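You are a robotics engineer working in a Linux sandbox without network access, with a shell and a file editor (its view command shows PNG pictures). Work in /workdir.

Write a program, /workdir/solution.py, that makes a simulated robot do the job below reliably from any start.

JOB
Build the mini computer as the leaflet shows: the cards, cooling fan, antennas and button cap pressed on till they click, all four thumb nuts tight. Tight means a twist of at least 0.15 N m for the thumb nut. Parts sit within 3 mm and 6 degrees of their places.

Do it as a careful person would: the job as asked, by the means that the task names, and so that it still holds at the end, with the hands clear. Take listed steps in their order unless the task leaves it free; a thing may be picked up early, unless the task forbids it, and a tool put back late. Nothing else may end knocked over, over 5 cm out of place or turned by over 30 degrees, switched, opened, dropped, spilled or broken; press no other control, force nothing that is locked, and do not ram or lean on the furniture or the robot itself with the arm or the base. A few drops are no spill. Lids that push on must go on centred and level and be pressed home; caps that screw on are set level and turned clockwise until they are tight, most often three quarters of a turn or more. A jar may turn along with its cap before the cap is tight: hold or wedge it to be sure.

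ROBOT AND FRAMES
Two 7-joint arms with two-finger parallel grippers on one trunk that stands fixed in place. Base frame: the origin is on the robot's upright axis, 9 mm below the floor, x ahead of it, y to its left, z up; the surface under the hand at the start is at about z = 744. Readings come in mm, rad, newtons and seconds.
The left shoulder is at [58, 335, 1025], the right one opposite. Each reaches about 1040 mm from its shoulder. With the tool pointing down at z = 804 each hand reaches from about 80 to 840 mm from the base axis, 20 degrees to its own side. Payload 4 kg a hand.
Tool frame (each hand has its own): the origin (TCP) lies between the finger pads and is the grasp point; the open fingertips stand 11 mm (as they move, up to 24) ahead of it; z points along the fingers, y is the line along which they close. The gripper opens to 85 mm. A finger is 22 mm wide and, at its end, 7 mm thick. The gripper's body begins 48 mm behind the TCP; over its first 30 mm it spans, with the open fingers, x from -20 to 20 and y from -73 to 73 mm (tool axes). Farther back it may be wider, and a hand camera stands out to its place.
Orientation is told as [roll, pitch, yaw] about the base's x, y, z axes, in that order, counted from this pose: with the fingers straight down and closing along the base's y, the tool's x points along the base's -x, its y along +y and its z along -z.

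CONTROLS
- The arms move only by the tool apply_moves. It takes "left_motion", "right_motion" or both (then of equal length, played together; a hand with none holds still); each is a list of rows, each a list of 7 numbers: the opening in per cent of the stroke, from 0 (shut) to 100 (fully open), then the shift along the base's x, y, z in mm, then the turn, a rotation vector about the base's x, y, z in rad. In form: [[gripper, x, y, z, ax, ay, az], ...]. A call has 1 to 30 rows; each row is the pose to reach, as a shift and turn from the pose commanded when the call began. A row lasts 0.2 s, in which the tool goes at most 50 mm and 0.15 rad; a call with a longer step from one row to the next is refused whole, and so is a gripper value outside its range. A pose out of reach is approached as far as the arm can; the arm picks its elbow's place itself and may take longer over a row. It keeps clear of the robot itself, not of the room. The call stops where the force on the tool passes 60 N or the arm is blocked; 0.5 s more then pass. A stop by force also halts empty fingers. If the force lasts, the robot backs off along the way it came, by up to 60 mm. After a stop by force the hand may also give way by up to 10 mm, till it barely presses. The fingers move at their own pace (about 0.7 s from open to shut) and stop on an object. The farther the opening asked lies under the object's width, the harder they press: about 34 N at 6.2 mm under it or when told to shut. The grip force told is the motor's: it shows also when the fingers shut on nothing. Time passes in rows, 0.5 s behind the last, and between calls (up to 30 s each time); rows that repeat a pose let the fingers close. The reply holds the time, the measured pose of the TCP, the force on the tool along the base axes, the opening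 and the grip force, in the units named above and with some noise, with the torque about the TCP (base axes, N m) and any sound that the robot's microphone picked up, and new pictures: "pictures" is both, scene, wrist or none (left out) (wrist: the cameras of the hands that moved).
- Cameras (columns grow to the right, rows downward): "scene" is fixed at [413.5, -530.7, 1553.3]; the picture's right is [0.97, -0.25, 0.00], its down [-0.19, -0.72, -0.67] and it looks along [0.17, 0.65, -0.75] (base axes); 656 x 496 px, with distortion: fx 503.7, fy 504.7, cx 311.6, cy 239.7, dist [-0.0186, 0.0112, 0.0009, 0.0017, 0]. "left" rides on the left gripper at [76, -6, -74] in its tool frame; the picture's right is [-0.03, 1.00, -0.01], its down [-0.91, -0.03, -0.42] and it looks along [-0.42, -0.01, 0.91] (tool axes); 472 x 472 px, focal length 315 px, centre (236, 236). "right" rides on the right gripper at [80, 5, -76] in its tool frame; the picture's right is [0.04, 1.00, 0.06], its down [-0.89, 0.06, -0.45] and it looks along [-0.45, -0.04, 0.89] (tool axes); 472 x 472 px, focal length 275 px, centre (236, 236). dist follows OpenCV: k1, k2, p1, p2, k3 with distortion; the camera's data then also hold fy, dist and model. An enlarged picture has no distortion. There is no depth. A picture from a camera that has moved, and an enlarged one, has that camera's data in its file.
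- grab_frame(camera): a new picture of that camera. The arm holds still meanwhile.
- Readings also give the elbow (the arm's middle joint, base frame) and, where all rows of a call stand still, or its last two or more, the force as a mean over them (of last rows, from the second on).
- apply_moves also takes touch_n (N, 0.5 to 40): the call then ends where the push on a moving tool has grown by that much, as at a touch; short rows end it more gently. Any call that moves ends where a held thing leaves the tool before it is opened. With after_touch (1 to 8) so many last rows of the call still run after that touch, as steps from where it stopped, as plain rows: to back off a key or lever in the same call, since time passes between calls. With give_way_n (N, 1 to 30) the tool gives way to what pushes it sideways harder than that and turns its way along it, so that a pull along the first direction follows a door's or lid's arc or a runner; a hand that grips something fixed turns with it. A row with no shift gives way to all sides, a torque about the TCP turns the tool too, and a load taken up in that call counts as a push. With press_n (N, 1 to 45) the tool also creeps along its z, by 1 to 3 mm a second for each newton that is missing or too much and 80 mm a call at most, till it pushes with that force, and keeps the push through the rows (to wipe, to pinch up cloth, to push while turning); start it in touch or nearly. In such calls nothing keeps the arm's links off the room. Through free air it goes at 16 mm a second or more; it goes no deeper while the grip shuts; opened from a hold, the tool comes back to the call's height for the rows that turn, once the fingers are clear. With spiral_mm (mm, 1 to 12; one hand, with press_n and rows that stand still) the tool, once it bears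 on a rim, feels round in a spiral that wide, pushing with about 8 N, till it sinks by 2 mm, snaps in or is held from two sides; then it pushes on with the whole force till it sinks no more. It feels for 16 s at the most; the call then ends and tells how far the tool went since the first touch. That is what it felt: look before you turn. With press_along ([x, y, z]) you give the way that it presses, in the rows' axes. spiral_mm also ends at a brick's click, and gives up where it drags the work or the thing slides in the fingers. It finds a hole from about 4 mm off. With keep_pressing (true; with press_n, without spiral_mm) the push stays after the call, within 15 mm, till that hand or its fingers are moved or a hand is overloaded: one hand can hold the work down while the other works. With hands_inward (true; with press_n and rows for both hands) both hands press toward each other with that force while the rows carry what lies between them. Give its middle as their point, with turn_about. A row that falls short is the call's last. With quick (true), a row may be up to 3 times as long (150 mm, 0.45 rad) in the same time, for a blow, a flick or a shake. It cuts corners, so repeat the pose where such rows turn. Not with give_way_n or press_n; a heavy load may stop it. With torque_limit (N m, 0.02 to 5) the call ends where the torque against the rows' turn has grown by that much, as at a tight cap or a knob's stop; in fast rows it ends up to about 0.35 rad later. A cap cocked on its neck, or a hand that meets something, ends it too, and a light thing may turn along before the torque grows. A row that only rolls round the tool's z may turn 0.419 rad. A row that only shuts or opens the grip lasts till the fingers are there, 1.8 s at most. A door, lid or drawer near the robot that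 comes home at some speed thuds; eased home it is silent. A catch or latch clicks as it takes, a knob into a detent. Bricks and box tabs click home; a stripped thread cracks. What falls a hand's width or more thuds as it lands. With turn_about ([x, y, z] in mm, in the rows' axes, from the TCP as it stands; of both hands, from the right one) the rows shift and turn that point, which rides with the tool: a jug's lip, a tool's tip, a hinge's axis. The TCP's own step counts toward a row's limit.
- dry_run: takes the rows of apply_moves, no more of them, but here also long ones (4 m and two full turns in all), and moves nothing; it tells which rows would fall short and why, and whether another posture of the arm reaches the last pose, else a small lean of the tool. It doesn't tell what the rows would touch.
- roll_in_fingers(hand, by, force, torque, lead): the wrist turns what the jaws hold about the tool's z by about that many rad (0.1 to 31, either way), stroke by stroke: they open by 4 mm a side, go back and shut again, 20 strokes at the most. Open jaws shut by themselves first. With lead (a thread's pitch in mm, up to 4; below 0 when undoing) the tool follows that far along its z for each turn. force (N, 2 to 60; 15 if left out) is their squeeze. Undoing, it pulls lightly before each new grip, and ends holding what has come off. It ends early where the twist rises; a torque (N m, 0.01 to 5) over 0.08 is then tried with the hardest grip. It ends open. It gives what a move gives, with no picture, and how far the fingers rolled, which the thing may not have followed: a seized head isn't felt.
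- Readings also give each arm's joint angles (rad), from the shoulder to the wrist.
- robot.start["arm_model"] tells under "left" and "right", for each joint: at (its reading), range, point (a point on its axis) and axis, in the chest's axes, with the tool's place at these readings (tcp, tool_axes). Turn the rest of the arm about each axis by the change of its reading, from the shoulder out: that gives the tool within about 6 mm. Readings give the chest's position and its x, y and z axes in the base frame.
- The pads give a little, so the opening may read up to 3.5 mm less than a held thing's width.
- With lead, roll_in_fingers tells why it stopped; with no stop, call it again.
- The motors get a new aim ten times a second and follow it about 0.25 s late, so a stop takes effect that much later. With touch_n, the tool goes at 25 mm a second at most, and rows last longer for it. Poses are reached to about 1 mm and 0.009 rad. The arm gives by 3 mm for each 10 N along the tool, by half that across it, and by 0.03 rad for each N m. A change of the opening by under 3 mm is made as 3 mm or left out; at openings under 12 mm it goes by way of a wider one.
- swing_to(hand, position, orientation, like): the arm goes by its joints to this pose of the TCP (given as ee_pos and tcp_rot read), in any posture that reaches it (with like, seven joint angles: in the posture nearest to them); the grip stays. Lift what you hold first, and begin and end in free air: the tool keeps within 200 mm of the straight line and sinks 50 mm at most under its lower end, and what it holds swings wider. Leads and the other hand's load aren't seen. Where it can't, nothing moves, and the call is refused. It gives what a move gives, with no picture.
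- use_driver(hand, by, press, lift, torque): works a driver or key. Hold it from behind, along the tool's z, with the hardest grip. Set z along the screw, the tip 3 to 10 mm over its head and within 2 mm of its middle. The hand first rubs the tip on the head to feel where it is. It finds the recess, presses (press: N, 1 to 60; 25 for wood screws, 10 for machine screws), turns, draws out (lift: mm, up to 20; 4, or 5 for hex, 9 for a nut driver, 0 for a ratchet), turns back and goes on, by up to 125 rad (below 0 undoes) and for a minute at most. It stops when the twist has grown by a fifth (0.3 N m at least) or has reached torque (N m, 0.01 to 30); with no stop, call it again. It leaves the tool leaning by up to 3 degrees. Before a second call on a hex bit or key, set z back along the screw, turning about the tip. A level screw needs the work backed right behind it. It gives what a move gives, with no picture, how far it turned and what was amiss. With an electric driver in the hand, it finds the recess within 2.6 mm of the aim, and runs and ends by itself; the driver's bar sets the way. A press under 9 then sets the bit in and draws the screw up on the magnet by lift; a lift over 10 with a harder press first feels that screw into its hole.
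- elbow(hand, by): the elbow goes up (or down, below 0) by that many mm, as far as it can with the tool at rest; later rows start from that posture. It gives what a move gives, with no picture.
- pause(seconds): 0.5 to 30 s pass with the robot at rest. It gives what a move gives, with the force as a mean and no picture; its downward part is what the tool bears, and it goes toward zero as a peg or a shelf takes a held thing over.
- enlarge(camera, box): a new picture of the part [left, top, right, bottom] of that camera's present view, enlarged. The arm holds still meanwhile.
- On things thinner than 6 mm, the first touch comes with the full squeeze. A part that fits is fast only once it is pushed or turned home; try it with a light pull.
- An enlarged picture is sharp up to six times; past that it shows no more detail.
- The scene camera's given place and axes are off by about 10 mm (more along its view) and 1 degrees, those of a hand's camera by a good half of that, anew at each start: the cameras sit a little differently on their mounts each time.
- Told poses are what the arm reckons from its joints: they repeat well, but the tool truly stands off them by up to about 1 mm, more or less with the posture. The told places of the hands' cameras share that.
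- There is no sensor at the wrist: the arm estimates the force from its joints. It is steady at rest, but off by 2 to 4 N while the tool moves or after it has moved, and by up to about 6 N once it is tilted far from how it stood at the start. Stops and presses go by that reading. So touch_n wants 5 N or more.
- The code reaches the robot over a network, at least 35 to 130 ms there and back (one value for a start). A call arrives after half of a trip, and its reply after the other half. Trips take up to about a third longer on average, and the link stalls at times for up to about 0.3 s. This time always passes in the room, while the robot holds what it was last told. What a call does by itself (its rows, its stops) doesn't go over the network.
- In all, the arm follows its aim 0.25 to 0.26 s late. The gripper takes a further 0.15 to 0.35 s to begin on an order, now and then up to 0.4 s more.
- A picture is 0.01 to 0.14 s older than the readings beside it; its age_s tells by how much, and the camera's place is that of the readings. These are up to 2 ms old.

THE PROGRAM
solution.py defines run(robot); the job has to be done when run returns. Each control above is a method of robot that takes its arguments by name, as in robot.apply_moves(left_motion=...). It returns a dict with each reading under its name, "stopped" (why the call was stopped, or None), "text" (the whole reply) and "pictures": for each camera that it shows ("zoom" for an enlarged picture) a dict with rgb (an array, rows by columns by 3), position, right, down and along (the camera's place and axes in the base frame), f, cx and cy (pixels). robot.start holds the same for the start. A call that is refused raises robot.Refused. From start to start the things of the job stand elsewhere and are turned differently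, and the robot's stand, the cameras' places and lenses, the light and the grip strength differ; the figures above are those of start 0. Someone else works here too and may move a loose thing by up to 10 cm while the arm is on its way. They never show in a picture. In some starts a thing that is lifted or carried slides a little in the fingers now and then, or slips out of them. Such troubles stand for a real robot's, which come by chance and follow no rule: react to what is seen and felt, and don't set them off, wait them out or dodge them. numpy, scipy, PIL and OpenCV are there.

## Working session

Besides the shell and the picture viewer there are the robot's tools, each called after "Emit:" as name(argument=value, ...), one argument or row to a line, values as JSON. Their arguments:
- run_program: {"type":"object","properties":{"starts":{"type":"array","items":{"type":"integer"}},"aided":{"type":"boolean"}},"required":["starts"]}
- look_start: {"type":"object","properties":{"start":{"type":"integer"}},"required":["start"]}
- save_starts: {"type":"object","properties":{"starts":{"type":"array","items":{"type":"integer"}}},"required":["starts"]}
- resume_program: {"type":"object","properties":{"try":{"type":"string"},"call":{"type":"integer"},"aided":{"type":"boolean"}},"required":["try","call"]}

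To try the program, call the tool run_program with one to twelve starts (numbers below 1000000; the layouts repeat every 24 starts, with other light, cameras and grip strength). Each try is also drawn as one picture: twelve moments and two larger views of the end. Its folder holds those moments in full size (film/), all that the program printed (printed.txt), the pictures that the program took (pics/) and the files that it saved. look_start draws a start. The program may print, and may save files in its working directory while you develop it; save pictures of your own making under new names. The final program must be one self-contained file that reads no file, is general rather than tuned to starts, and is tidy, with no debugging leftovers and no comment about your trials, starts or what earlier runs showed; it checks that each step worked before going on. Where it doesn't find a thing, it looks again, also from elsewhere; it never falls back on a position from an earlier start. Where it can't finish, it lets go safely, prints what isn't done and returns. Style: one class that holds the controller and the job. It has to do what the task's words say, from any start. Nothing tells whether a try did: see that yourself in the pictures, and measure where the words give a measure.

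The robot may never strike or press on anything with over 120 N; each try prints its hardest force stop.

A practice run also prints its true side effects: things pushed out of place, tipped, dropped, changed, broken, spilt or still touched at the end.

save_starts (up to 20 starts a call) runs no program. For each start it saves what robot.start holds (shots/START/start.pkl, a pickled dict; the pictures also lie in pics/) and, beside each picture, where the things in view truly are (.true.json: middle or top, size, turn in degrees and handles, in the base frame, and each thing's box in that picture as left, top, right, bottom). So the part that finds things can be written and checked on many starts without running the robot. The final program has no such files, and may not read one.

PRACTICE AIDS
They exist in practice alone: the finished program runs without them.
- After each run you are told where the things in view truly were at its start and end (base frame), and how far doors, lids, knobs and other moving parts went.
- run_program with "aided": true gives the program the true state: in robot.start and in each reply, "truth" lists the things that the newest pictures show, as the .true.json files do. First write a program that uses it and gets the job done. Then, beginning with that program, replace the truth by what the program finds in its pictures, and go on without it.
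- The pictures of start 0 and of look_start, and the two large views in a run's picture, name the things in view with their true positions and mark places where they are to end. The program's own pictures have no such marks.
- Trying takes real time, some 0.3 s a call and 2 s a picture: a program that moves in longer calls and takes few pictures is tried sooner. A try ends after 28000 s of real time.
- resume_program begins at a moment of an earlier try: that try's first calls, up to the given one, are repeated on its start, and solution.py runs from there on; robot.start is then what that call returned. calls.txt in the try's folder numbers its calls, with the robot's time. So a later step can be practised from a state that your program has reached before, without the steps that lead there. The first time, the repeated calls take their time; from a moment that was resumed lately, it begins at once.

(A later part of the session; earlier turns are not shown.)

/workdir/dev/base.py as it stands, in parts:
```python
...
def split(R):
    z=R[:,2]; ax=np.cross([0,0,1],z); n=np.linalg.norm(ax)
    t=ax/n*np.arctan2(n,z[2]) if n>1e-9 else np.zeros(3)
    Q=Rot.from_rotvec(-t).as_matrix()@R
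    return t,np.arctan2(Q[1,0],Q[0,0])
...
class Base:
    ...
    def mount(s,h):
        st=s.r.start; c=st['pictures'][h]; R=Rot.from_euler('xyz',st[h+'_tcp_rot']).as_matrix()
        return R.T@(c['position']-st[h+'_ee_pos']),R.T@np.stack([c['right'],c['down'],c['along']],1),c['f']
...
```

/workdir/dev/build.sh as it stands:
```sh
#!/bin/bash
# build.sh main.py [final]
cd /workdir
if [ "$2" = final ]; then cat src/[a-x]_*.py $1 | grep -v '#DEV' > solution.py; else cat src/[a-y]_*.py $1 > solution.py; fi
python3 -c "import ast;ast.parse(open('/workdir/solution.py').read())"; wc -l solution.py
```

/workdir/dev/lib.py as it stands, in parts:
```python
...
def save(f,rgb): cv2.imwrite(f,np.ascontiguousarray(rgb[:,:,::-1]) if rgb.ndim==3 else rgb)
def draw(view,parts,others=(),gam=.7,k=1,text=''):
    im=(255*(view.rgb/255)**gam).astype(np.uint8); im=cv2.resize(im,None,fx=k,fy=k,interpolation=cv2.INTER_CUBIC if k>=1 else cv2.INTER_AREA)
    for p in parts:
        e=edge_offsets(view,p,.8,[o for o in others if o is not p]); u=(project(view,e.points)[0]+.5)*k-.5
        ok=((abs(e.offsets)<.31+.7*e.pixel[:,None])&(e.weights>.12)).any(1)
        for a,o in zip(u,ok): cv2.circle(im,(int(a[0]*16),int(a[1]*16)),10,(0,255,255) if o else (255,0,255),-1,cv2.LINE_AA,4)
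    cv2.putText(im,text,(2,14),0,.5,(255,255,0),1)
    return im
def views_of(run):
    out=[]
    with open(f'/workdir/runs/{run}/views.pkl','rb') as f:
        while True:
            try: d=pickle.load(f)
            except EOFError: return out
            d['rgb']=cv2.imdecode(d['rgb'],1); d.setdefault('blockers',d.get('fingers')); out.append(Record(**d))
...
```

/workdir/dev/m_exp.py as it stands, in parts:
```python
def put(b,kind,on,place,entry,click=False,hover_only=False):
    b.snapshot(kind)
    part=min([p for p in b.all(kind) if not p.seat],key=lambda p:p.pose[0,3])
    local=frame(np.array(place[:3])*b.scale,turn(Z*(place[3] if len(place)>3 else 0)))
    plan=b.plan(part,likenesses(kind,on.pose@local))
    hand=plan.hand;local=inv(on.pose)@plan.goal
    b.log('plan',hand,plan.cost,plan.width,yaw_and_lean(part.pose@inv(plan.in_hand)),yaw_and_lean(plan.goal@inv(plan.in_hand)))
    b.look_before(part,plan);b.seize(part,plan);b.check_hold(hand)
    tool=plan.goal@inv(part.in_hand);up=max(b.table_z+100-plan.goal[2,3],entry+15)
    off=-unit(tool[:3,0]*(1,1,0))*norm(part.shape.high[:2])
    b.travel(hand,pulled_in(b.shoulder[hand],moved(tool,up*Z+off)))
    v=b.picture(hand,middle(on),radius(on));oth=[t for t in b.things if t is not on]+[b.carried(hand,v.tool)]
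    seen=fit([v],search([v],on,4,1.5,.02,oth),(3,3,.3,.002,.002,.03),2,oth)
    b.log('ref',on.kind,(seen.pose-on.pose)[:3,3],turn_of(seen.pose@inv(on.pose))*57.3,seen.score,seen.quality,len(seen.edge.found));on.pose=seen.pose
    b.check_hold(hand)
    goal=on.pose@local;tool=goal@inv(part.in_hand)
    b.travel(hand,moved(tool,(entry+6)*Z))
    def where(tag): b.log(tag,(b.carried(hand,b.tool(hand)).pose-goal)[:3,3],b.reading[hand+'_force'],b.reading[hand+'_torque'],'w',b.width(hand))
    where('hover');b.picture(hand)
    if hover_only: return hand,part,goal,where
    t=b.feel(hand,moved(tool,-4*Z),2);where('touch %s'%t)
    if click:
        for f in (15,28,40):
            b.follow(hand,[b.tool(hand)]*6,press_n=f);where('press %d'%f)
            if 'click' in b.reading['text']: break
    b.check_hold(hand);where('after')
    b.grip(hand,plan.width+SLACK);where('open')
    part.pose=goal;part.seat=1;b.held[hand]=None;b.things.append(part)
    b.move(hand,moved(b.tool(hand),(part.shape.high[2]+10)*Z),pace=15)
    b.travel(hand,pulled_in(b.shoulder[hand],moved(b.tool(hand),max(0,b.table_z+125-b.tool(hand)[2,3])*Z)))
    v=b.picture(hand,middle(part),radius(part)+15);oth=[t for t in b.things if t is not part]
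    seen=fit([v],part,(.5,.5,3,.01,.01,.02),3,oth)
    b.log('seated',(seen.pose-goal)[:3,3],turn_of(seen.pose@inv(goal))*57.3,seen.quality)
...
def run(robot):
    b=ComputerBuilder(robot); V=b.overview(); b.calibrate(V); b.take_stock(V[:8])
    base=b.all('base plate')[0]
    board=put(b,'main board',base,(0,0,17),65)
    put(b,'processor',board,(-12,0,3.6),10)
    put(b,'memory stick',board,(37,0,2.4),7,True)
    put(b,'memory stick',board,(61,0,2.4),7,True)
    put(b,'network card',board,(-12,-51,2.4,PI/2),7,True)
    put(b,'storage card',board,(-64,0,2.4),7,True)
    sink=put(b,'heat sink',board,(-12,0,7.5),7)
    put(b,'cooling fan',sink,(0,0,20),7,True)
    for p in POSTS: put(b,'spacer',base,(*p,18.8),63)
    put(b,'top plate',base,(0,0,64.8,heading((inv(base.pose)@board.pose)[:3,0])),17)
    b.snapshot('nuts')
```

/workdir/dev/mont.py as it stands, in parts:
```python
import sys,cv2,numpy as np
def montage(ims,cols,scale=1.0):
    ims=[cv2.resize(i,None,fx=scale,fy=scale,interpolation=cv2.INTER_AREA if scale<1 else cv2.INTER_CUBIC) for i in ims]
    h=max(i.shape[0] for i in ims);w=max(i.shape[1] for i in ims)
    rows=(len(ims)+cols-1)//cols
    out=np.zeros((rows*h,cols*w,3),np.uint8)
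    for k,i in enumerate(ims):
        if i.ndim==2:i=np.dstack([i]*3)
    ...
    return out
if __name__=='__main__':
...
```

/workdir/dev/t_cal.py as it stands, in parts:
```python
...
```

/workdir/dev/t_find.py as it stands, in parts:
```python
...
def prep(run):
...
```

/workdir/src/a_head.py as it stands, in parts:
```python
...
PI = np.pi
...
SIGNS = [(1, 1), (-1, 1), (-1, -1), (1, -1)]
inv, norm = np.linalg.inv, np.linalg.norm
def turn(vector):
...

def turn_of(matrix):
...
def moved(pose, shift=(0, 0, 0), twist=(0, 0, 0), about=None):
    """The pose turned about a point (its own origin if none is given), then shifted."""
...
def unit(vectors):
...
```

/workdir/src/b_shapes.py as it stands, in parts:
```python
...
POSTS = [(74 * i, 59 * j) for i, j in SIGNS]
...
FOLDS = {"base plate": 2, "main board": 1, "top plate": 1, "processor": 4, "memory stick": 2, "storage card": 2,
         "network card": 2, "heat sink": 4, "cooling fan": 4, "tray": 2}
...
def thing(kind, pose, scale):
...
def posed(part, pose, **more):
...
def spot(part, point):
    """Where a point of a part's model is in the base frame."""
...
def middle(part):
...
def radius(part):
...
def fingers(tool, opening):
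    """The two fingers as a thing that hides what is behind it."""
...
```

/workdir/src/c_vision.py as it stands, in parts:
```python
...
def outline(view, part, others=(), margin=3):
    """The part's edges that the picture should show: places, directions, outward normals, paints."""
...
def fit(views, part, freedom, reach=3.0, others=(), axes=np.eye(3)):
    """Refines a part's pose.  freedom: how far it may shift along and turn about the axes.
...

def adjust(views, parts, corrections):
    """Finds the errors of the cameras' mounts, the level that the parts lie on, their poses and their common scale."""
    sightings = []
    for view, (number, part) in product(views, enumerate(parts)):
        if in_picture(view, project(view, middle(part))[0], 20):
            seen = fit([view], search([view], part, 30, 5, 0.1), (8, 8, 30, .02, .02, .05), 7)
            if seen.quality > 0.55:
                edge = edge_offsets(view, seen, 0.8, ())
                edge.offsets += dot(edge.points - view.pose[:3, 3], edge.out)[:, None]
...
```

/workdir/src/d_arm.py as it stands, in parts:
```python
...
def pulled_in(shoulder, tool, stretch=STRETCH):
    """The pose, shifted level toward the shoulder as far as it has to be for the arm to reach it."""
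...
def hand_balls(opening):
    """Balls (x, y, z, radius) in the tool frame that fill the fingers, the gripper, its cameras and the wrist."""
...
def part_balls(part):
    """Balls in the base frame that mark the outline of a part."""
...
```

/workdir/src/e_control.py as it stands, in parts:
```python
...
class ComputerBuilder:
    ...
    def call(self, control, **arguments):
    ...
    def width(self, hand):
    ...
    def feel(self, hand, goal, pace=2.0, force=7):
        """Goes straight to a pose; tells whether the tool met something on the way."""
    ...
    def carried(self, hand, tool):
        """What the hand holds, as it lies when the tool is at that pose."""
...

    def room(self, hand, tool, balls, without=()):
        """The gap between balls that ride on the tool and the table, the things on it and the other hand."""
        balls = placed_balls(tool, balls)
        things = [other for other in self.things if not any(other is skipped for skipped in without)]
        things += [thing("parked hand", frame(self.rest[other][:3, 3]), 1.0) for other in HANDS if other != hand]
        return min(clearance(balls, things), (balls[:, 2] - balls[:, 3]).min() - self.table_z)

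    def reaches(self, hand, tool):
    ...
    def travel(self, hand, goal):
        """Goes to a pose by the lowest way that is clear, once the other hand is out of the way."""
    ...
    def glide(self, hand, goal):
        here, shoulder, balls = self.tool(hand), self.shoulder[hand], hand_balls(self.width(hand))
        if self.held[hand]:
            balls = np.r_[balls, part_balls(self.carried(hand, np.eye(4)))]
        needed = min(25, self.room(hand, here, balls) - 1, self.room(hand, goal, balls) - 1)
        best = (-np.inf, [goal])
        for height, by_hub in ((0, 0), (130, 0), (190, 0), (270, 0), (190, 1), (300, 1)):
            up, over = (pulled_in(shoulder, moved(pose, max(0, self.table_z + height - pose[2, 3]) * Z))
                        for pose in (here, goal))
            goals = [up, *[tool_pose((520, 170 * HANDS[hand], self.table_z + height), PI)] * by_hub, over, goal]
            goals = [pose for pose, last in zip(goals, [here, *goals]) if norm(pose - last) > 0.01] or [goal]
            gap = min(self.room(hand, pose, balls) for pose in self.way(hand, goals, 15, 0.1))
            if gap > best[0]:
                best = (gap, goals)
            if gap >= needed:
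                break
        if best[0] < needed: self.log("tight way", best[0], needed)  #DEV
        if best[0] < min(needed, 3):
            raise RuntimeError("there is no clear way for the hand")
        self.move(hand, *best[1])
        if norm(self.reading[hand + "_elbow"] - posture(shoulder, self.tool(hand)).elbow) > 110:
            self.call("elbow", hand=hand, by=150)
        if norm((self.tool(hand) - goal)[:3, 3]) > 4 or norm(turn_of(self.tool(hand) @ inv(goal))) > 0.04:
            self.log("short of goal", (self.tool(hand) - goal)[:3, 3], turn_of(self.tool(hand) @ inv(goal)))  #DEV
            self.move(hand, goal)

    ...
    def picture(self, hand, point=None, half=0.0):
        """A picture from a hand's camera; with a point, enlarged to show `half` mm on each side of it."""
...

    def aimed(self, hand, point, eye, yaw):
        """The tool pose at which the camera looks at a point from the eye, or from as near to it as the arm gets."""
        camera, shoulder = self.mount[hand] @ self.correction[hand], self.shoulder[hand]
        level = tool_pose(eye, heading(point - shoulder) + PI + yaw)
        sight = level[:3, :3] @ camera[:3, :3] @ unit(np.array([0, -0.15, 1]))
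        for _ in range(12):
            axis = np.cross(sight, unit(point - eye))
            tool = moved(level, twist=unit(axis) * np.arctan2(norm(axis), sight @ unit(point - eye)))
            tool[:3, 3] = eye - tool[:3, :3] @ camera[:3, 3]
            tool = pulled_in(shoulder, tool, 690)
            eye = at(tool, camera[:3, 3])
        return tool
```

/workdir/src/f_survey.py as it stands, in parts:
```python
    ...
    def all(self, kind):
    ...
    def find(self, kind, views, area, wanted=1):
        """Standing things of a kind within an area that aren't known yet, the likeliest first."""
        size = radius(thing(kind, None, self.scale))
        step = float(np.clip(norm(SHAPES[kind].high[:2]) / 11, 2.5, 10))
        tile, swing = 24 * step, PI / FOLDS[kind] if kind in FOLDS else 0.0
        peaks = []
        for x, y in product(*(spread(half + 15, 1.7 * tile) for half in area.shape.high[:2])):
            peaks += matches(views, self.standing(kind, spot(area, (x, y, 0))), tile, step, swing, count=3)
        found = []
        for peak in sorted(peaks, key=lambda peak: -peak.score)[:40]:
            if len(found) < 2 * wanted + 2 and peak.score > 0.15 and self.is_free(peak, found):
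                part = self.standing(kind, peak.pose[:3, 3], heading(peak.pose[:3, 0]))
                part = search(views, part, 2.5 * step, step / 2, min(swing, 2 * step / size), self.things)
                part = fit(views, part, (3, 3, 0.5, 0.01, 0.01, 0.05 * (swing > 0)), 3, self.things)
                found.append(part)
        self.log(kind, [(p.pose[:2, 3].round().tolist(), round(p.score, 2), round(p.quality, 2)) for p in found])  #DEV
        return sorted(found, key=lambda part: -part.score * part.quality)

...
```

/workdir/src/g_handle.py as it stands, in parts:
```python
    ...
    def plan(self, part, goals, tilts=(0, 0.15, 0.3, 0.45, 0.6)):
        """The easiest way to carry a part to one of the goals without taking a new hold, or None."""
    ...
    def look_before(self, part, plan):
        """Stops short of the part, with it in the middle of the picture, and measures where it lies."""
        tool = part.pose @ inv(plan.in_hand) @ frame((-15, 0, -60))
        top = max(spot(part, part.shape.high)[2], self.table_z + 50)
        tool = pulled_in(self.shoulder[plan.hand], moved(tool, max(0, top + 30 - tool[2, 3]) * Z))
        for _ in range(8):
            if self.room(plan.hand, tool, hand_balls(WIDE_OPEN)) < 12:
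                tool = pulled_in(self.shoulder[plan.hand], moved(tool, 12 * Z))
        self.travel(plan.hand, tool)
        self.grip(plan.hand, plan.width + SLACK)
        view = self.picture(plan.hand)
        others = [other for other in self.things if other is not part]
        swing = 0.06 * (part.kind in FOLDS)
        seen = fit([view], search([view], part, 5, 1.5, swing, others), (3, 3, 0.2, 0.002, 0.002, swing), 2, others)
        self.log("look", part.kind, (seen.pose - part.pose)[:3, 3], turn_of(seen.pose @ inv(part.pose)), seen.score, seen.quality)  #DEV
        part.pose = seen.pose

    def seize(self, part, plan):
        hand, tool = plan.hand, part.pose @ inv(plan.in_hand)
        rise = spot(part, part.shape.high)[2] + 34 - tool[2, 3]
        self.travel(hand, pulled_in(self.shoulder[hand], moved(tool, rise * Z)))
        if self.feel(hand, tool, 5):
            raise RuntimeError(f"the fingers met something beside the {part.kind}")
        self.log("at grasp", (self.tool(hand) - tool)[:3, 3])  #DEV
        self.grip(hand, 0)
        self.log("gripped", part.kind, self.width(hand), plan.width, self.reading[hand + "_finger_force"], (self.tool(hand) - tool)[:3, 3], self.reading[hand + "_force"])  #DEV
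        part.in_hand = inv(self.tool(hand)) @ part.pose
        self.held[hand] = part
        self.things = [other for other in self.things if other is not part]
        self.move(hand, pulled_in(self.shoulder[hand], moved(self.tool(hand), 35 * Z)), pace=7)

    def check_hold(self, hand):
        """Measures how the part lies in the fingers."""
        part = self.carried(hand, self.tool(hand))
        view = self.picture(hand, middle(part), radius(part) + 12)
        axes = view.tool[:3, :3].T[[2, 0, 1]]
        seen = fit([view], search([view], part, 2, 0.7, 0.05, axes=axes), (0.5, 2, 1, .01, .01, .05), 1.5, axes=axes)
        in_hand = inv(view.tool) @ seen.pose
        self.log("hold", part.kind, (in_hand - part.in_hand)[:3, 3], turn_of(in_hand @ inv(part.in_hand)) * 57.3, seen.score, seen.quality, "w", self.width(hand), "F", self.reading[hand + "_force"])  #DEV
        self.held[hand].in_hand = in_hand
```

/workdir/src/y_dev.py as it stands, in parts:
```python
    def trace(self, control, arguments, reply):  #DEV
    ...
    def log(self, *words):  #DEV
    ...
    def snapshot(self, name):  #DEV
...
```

```bash
cd /workdir; sed -i 's/(3, 3, 0.5, 0.01, 0.01, 0.05 \* (swing > 0))/(3, 3, 0, 0, 0, 0.05 * (swing > 0))/' src/f_survey.py; cd dev; python3 t_cal.py 010_start0; python3 - <<'E'
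from t_find import *
for r in('009_start1','009_start7','009_start10'): prep(r)
E
```

```text
0 0.86 (23, np.float64(0.2878022149536326)) [(array([-3.6, -5.2, -2.1]), array([ 1.4,  3.8, -7.6])), (array([ 0.5, -2.9, -1.8]), array([-3.4,  2.9, -0.1]))] 743.96 0.9923 true z 744.0 20
[(array([664.633, 364.645, 743.96 ]), array([ -0.   ,  -0.   , -75.782])), (array([440.086, 385.168, 743.96 ]), array([-0.  , -0.  , 13.14])), (array([429.365, 185.283, 743.96 ]), array([ 0.   ,  0.   , 28.602]))]
0 r base [ 0.4 -0.1  0.3] -3 q0.79
1 r
2 r
3 r
4 l top  [ 0.4 -1.1  1.5] 1 q1.00 base [ 0.3  0.1 -0.3] -2 q0.93
5 l main [-0.2  0.2  0.1] -2 q0.94
6 l main [ 0.1 -0.2 -0.7] 0 q0.93
7 l main [-0.2  0.   0.3] 2 q0.94 top  [0.3 0.3 1.2] 1 q1.00
8 l base [ 0.2 -0.3  0.6] -1 q0.94
9 l base [-0.3 -0.4  0.7] -1 q0.96
10 l base [ 0.5 -0.1 -0.1] -1 q0.96
11 l base [-0.2 -0.1  0.6] -0 q0.95
12 l base [ 0.1  0.  -0. ] -0 q0.92
13 l base [ 0.  -0.6  0.2] 0 q0.93
14 l base [-0.2  0.1  0.2] -2 q0.93
15 l base [-0.2 -0.6 -0.1] -0 q0.93
16 r base [0.  0.1 0.1] -1 q0.90
17 r top  [-0.6 -1.2  1. ] 2 q0.97 base [-0.4  0.2  0.4] -1 q0.94
18 r base [-0.1  0.1 -0.2] -2 q0.95
19 r base [ 0.  -0.   0.6] -1 q0.95
20 r base [-0.   0.1 -0.4] -2 q0.95
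21 r base [ 0.1 -0.1 -0.2] -2 q0.92
22 r base [-0.2  0.2  0.3] -1 q0.93
23 r base [-0.3  0.1  0.3] 1 q0.96
1 0.92 (39, np.float64(0.351863640105302)) [(array([-4.1,  1.6, -2.1]), array([-7.9,  1. , -5.9])), (array([ 0.8, -0.1,  9.2]), array([14. , -7.1, -3.7]))] 729.48 0.9435 true z 729.5 25
7 0.91 (24, np.float64(0.3061919827446581)) [(array([ 1.8,  2.4, -4.5]), array([ 1.9, -0.7, -4. ])), (array([ 1.5, -0.8,  0.2]), array([ 0.4, -2.1, -6.1]))] 743.37 0.9579 true z 744.0 22
10 0.9 (32, np.float64(0.4306516259506292)) [(array([-2.1, -3.3, -6.5]), array([-3.8,  1.6, -9.3])), (array([ 6.6,  1.1, -0.7]), array([13.7, -7.6,  1.1]))] 737.72 0.9634 true z 738.0 25
```

```bash
cd /workdir/dev; cat > show.py <<'E'
from lib import *
V=views_of(sys.argv[1]);n=[int(a) for a in sys.argv[2].split(',')]
save('/workdir/view/a.png',montage([draw(V[i],[thing(*t) for t in getattr(V[i],'marks',[])],text=str(i)) for i in n],int(sys.argv[3]) if len(sys.argv)>3 else 4,float(sys.argv[4]) if len(sys.argv)>4 else 1))
E
python3 show.py 010_start0 26,28,31,35,39,42,83,110 4
```

```text
(no output)
```

View /workdir/view/a.png

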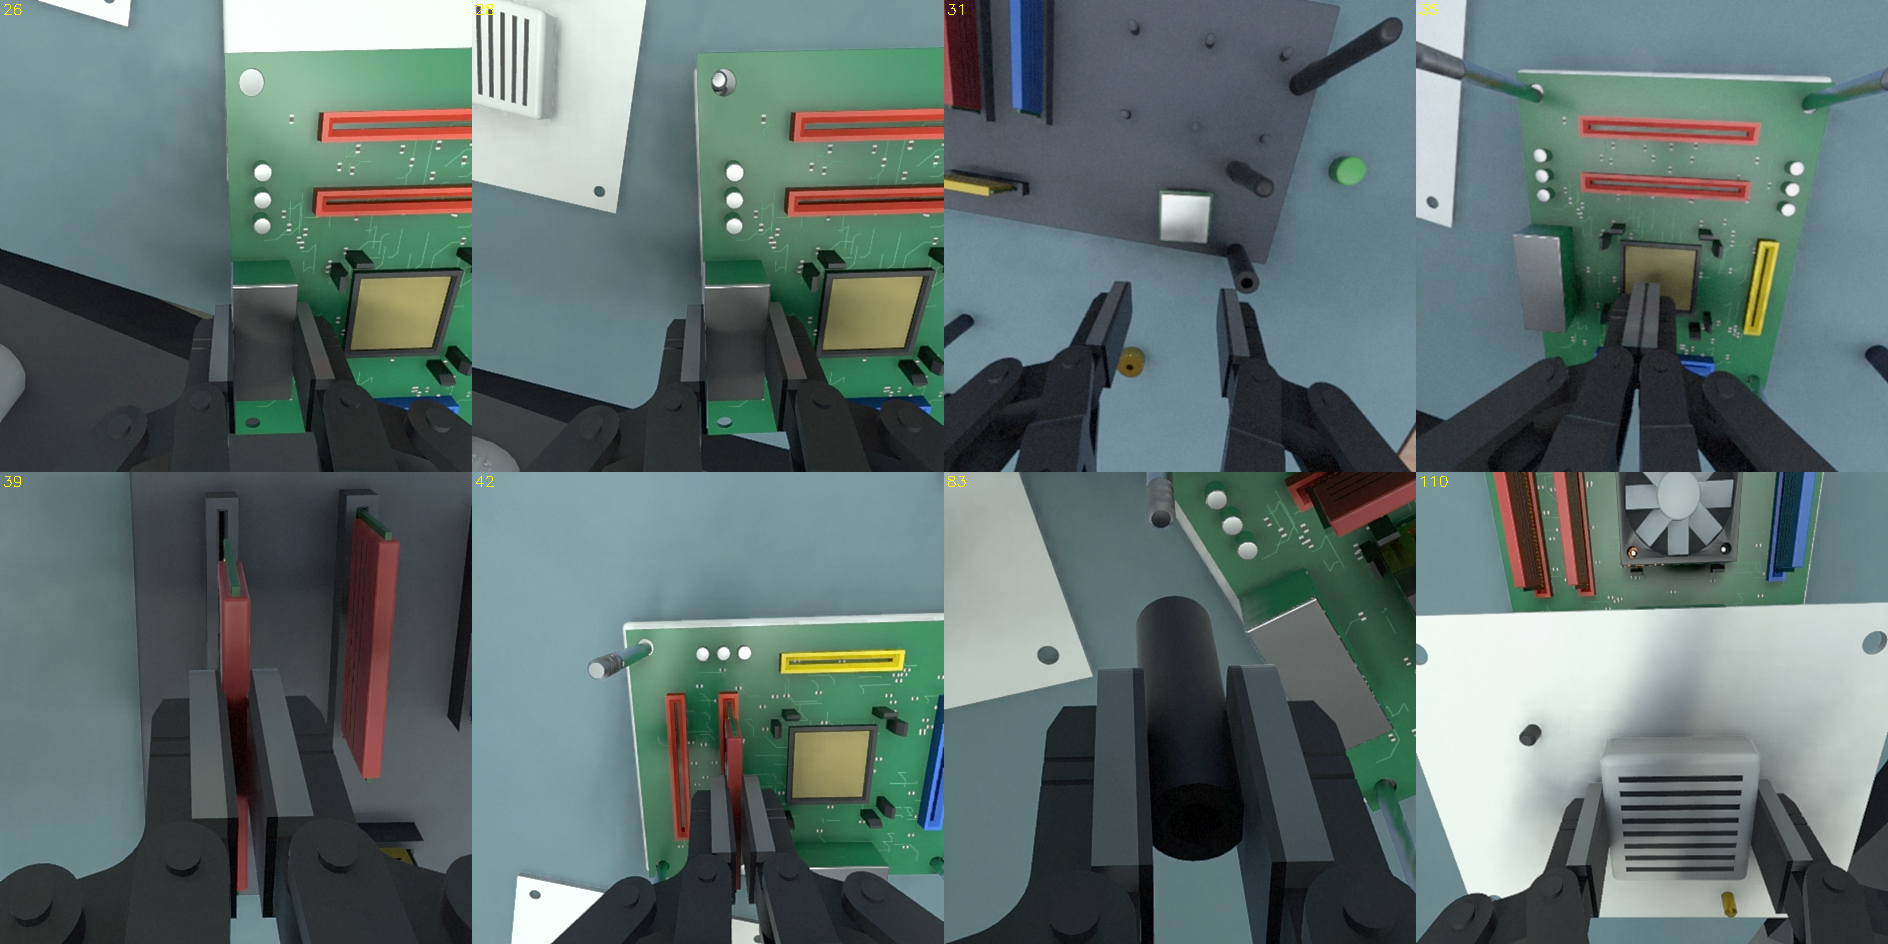

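```bash
cd /workdir && python3 - <<'E'
s=open('src/c_vision.py').read()
s=s.replace('''def adjust(views''','''def doubt(view, part, others, points):
    """How uncertain, in mm, a fit to this picture would leave the level position of points on the part."""
    edge = outline(view, part, [*view.blockers, *others], margin=8)
    rows = np.c_[edge.out[:, :2], np.cross(edge.points - middle(part), edge.out)[:, 2]] / edge.pixel[:, None]
    covariance = inv(rows.T @ rows + np.diag([0.01, 0.01, 100]))
    levers = [np.c_[np.eye(2), np.cross(Z, point - middle(part))[:2]] for point in points]
    return max(np.trace(lever @ covariance @ lever.T) for lever in levers) ** 0.5


def adjust(views''')
open('src/c_vision.py','w').write(s)
s=open('src/e_control.py').read()
s=s.replace('''    def aimed(self''','''    def imagined(self, hand, tool):
        """The picture's geometry if the tool were at that pose."""
        return Record(rgb=np.empty((self.side, self.side, 0)), f=self.focal[hand], centre=np.full(2, self.side / 2),
                      pose=tool @ self.mount[hand] @ self.correction[hand], blockers=[fingers(tool, self.width(hand))])

    def aimed(self''')
s=s.replace('''        here, shoulder, balls = self.tool(hand), self.shoulder[hand], hand_balls(self.width(hand))
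        if self.held[hand]:
            balls = np.r_[balls, part_balls(self.carried(hand, np.eye(4)))]
''','''        here, shoulder, balls = self.tool(hand), self.shoulder[hand], self.balls(hand)
''')
s=s.replace('''    def room(self''','''    def balls(self, hand):
        load = part_balls(self.carried(hand, np.eye(4))) if self.held[hand] else np.empty((0, 4))
        return np.r_[hand_balls(self.width(hand)), load]

    def room(self''')
open('src/e_control.py','w').write(s)
s=open('src/g_handle.py').read()
s=s.replace("(3, 3, 0.2, 0.002, 0.002, swing)","(3, 3, 0, 0, 0, swing)")
a=s.index("    def check_hold")
s=s[:a]+'''    def check_hold(self, hand):
        """Measures how the part lies in the fingers."""
        part = self.carried(hand, self.tool(hand))
        view = self.picture(hand, middle(part), radius(part) + 12)
        part = posed(part, view.tool @ part.nominal)
        closing = view.tool[:3, 1]
        axes = np.array([Z, np.cross(closing, Z), closing])
        freedom = (2, 1, 1, .02, .02, .05) if radius(part) > 60 else (2, 0.02, 0, 0, 0, .02 * (part.kind in FOLDS))
        seen = fit([view], part, freedom, 3, axes=axes)
        free = fit([view], part, (2, 2, 2, .02, .02, .05), 3, axes=axes)  #DEV
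        in_hand = inv(view.tool) @ seen.pose
        self.log("hold", part.kind, axes @ (seen.pose - part.pose)[:3, 3], axes @ turn_of(seen.pose @ inv(part.pose)) * 57.3, seen.quality, "free", axes @ (free.pose - part.pose)[:3, 3], axes @ turn_of(free.pose @ inv(part.pose)) * 57.3, "w", self.width(hand))  #DEV
        self.held[hand].in_hand = in_hand

    def lookout(self, hand, over, base, points):
        """A pose near `over` from which the camera sees the base well, past what the hand holds."""
        others, balls, best = [other for other in self.things if other is not base], self.balls(hand), (np.inf, over)
        reach = 20 + radius(self.held[hand])
        shifts = [up * Z + turn(k * PI / 4 * Z) @ X * reach * (k < 8) for up in (0, 70) for k in range(9)]
        for shift in shifts:
            tool = pulled_in(self.shoulder[hand], moved(over, shift))
            cost = doubt(self.imagined(hand, tool), base, [*others, self.carried(hand, tool)], points)
            cost *= 1 + norm(shift) / 300
            if cost < best[0] and self.reaches(hand, tool) and self.room(hand, tool, balls) > 10:
                best = (cost, tool)
        self.log("lookout", best[0], (best[1] - over)[:3, 3])  #DEV
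        return best[1]
'''
s=s.replace("        part.in_hand = inv(self.tool(hand)) @ part.pose\n","        part.in_hand = part.nominal = plan.in_hand\n")
open('src/g_handle.py','w').write(s)
s=open('dev/m_exp.py').read()
s=s.replace('''    off=-unit(tool[:3,0]*(1,1,0))*norm(part.shape.high[:2])
    b.travel(hand,pulled_in(b.shoulder[hand],moved(tool,up*Z+off)))
''','''    b.travel(hand,b.lookout(hand,moved(tool,up*Z),on,[spot(posed(part,plan.goal),part.shape.high*(i,j,0)) for i,j in SIGNS]))
''').replace("(3,3,.3,.002,.002,.03)","(3,3,0,0,0,.03)").replace("press_n=f)","press_n=f,press_along=[0,0,-1])").replace("'click' in","'XX' in")
s=s.replace("(0,0,17),65","(0,0,18),64").replace(",2.4",",3").replace("18.8","19.8").replace("64.8","65.8")
s+='''    top=b.all('top plate')[0]
    hand,part,goal,where=put(b,'thumb nut',base,(*POSTS[0],68.8),13,hover_only=True)
    t=b.feel(hand,goal@inv(part.in_hand),2);where('touch %s'%t);b.snapshot('roll')
    for k in range(4):
        b.call('roll_in_fingers',hand=hand,by=6.0,lead=1.0,torque=0.2);where('rolled');b.picture(hand,middle(posed(part,goal)),30)
'''
open('dev/m_exp.py','w').write(s)
E
dev/build.sh dev/m_exp.py
```

```text
1078 solution.py
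```

Emit:
run_program(
  starts=[0],
  aided=true,
)

```text
start 0: the program ran to its end; ended at 708 s after 345 calls; force stops 0; side effects: none; picture: runs/011_start0/film.png
truly, at the start (base frame, mm): base plate middle [429.0, 185.0, 784.0], turned -151.0 degrees; main board middle [664.0, 364.0, 754.0], turned -76.0 degrees; processor middle [683.0, -127.0, 762.0], turned 105.0 degrees; top plate middle [440.0, 385.0, 753.0], turned 13.0 degrees; spacer middle [668.0, -169.0, 775.0], turned -129.0 degrees; spacer middle [535.0, 23.0, 767.0], turned 59.0 degrees; spacer middle [643.0, 151.0, 767.0], turned 85.0 degrees; spacer middle [438.0, 33.0, 767.0], turned -153.0 degrees; memory stick middle [735.0, 52.0, 767.0], turned -82.0 degrees; memory stick middle [740.0, 16.0, 767.0], turned -82.0 degrees; storage card middle [745.0, -21.0, 767.0], turned -82.0 degrees; network card middle [665.0, 6.0, 767.0], turned 98.0 degrees; thumb nut middle [547.0, -122.0, 750.0], turned 27.0 degrees; thumb nut middle [462.0, -3.0, 750.0], turned 106.0 degrees; thumb nut middle [910.0, -95.0, 750.0], turned -175.0 degrees; antenna middle [778.0, -166.0, 792.0], turned -122.0 degrees
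truly, at the end (base frame, mm): base plate middle [430.0, 185.0, 784.0], turned -151.0 degrees; main board middle [431.0, 185.0, 772.0], turned 29.0 degrees; heat sink middle [421.0, 179.0, 782.0], turned -61.0 degrees; top plate middle [433.0, 185.0, 834.0], turned 30.0 degrees; spacer middle [523.0, 169.0, 787.0], turned -100.0 degrees; spacer middle [337.0, 200.0, 787.0], turned 84.0 degrees; spacer middle [394.0, 98.0, 787.0], turned 78.0 degrees; spacer middle [466.0, 272.0, 787.0], turned -115.0 degrees; memory stick middle [484.0, 214.0, 779.0], turned -151.0 degrees; storage card middle [375.0, 154.0, 779.0], turned 29.0 degrees; network card middle [445.0, 135.0, 779.0], turned -151.0 degrees; thumb nut middle [547.0, -122.0, 750.0], turned 27.0 degrees; thumb nut middle [462.0, -3.0, 750.0], turned 106.0 degrees; thumb nut middle [910.0, -95.0, 750.0], turned -175.0 degrees; thumb nut middle [466.0, 272.0, 821.0], turned -5.0 degrees; antenna middle [778.0, -167.0, 792.0], turned -122.0 degrees
```

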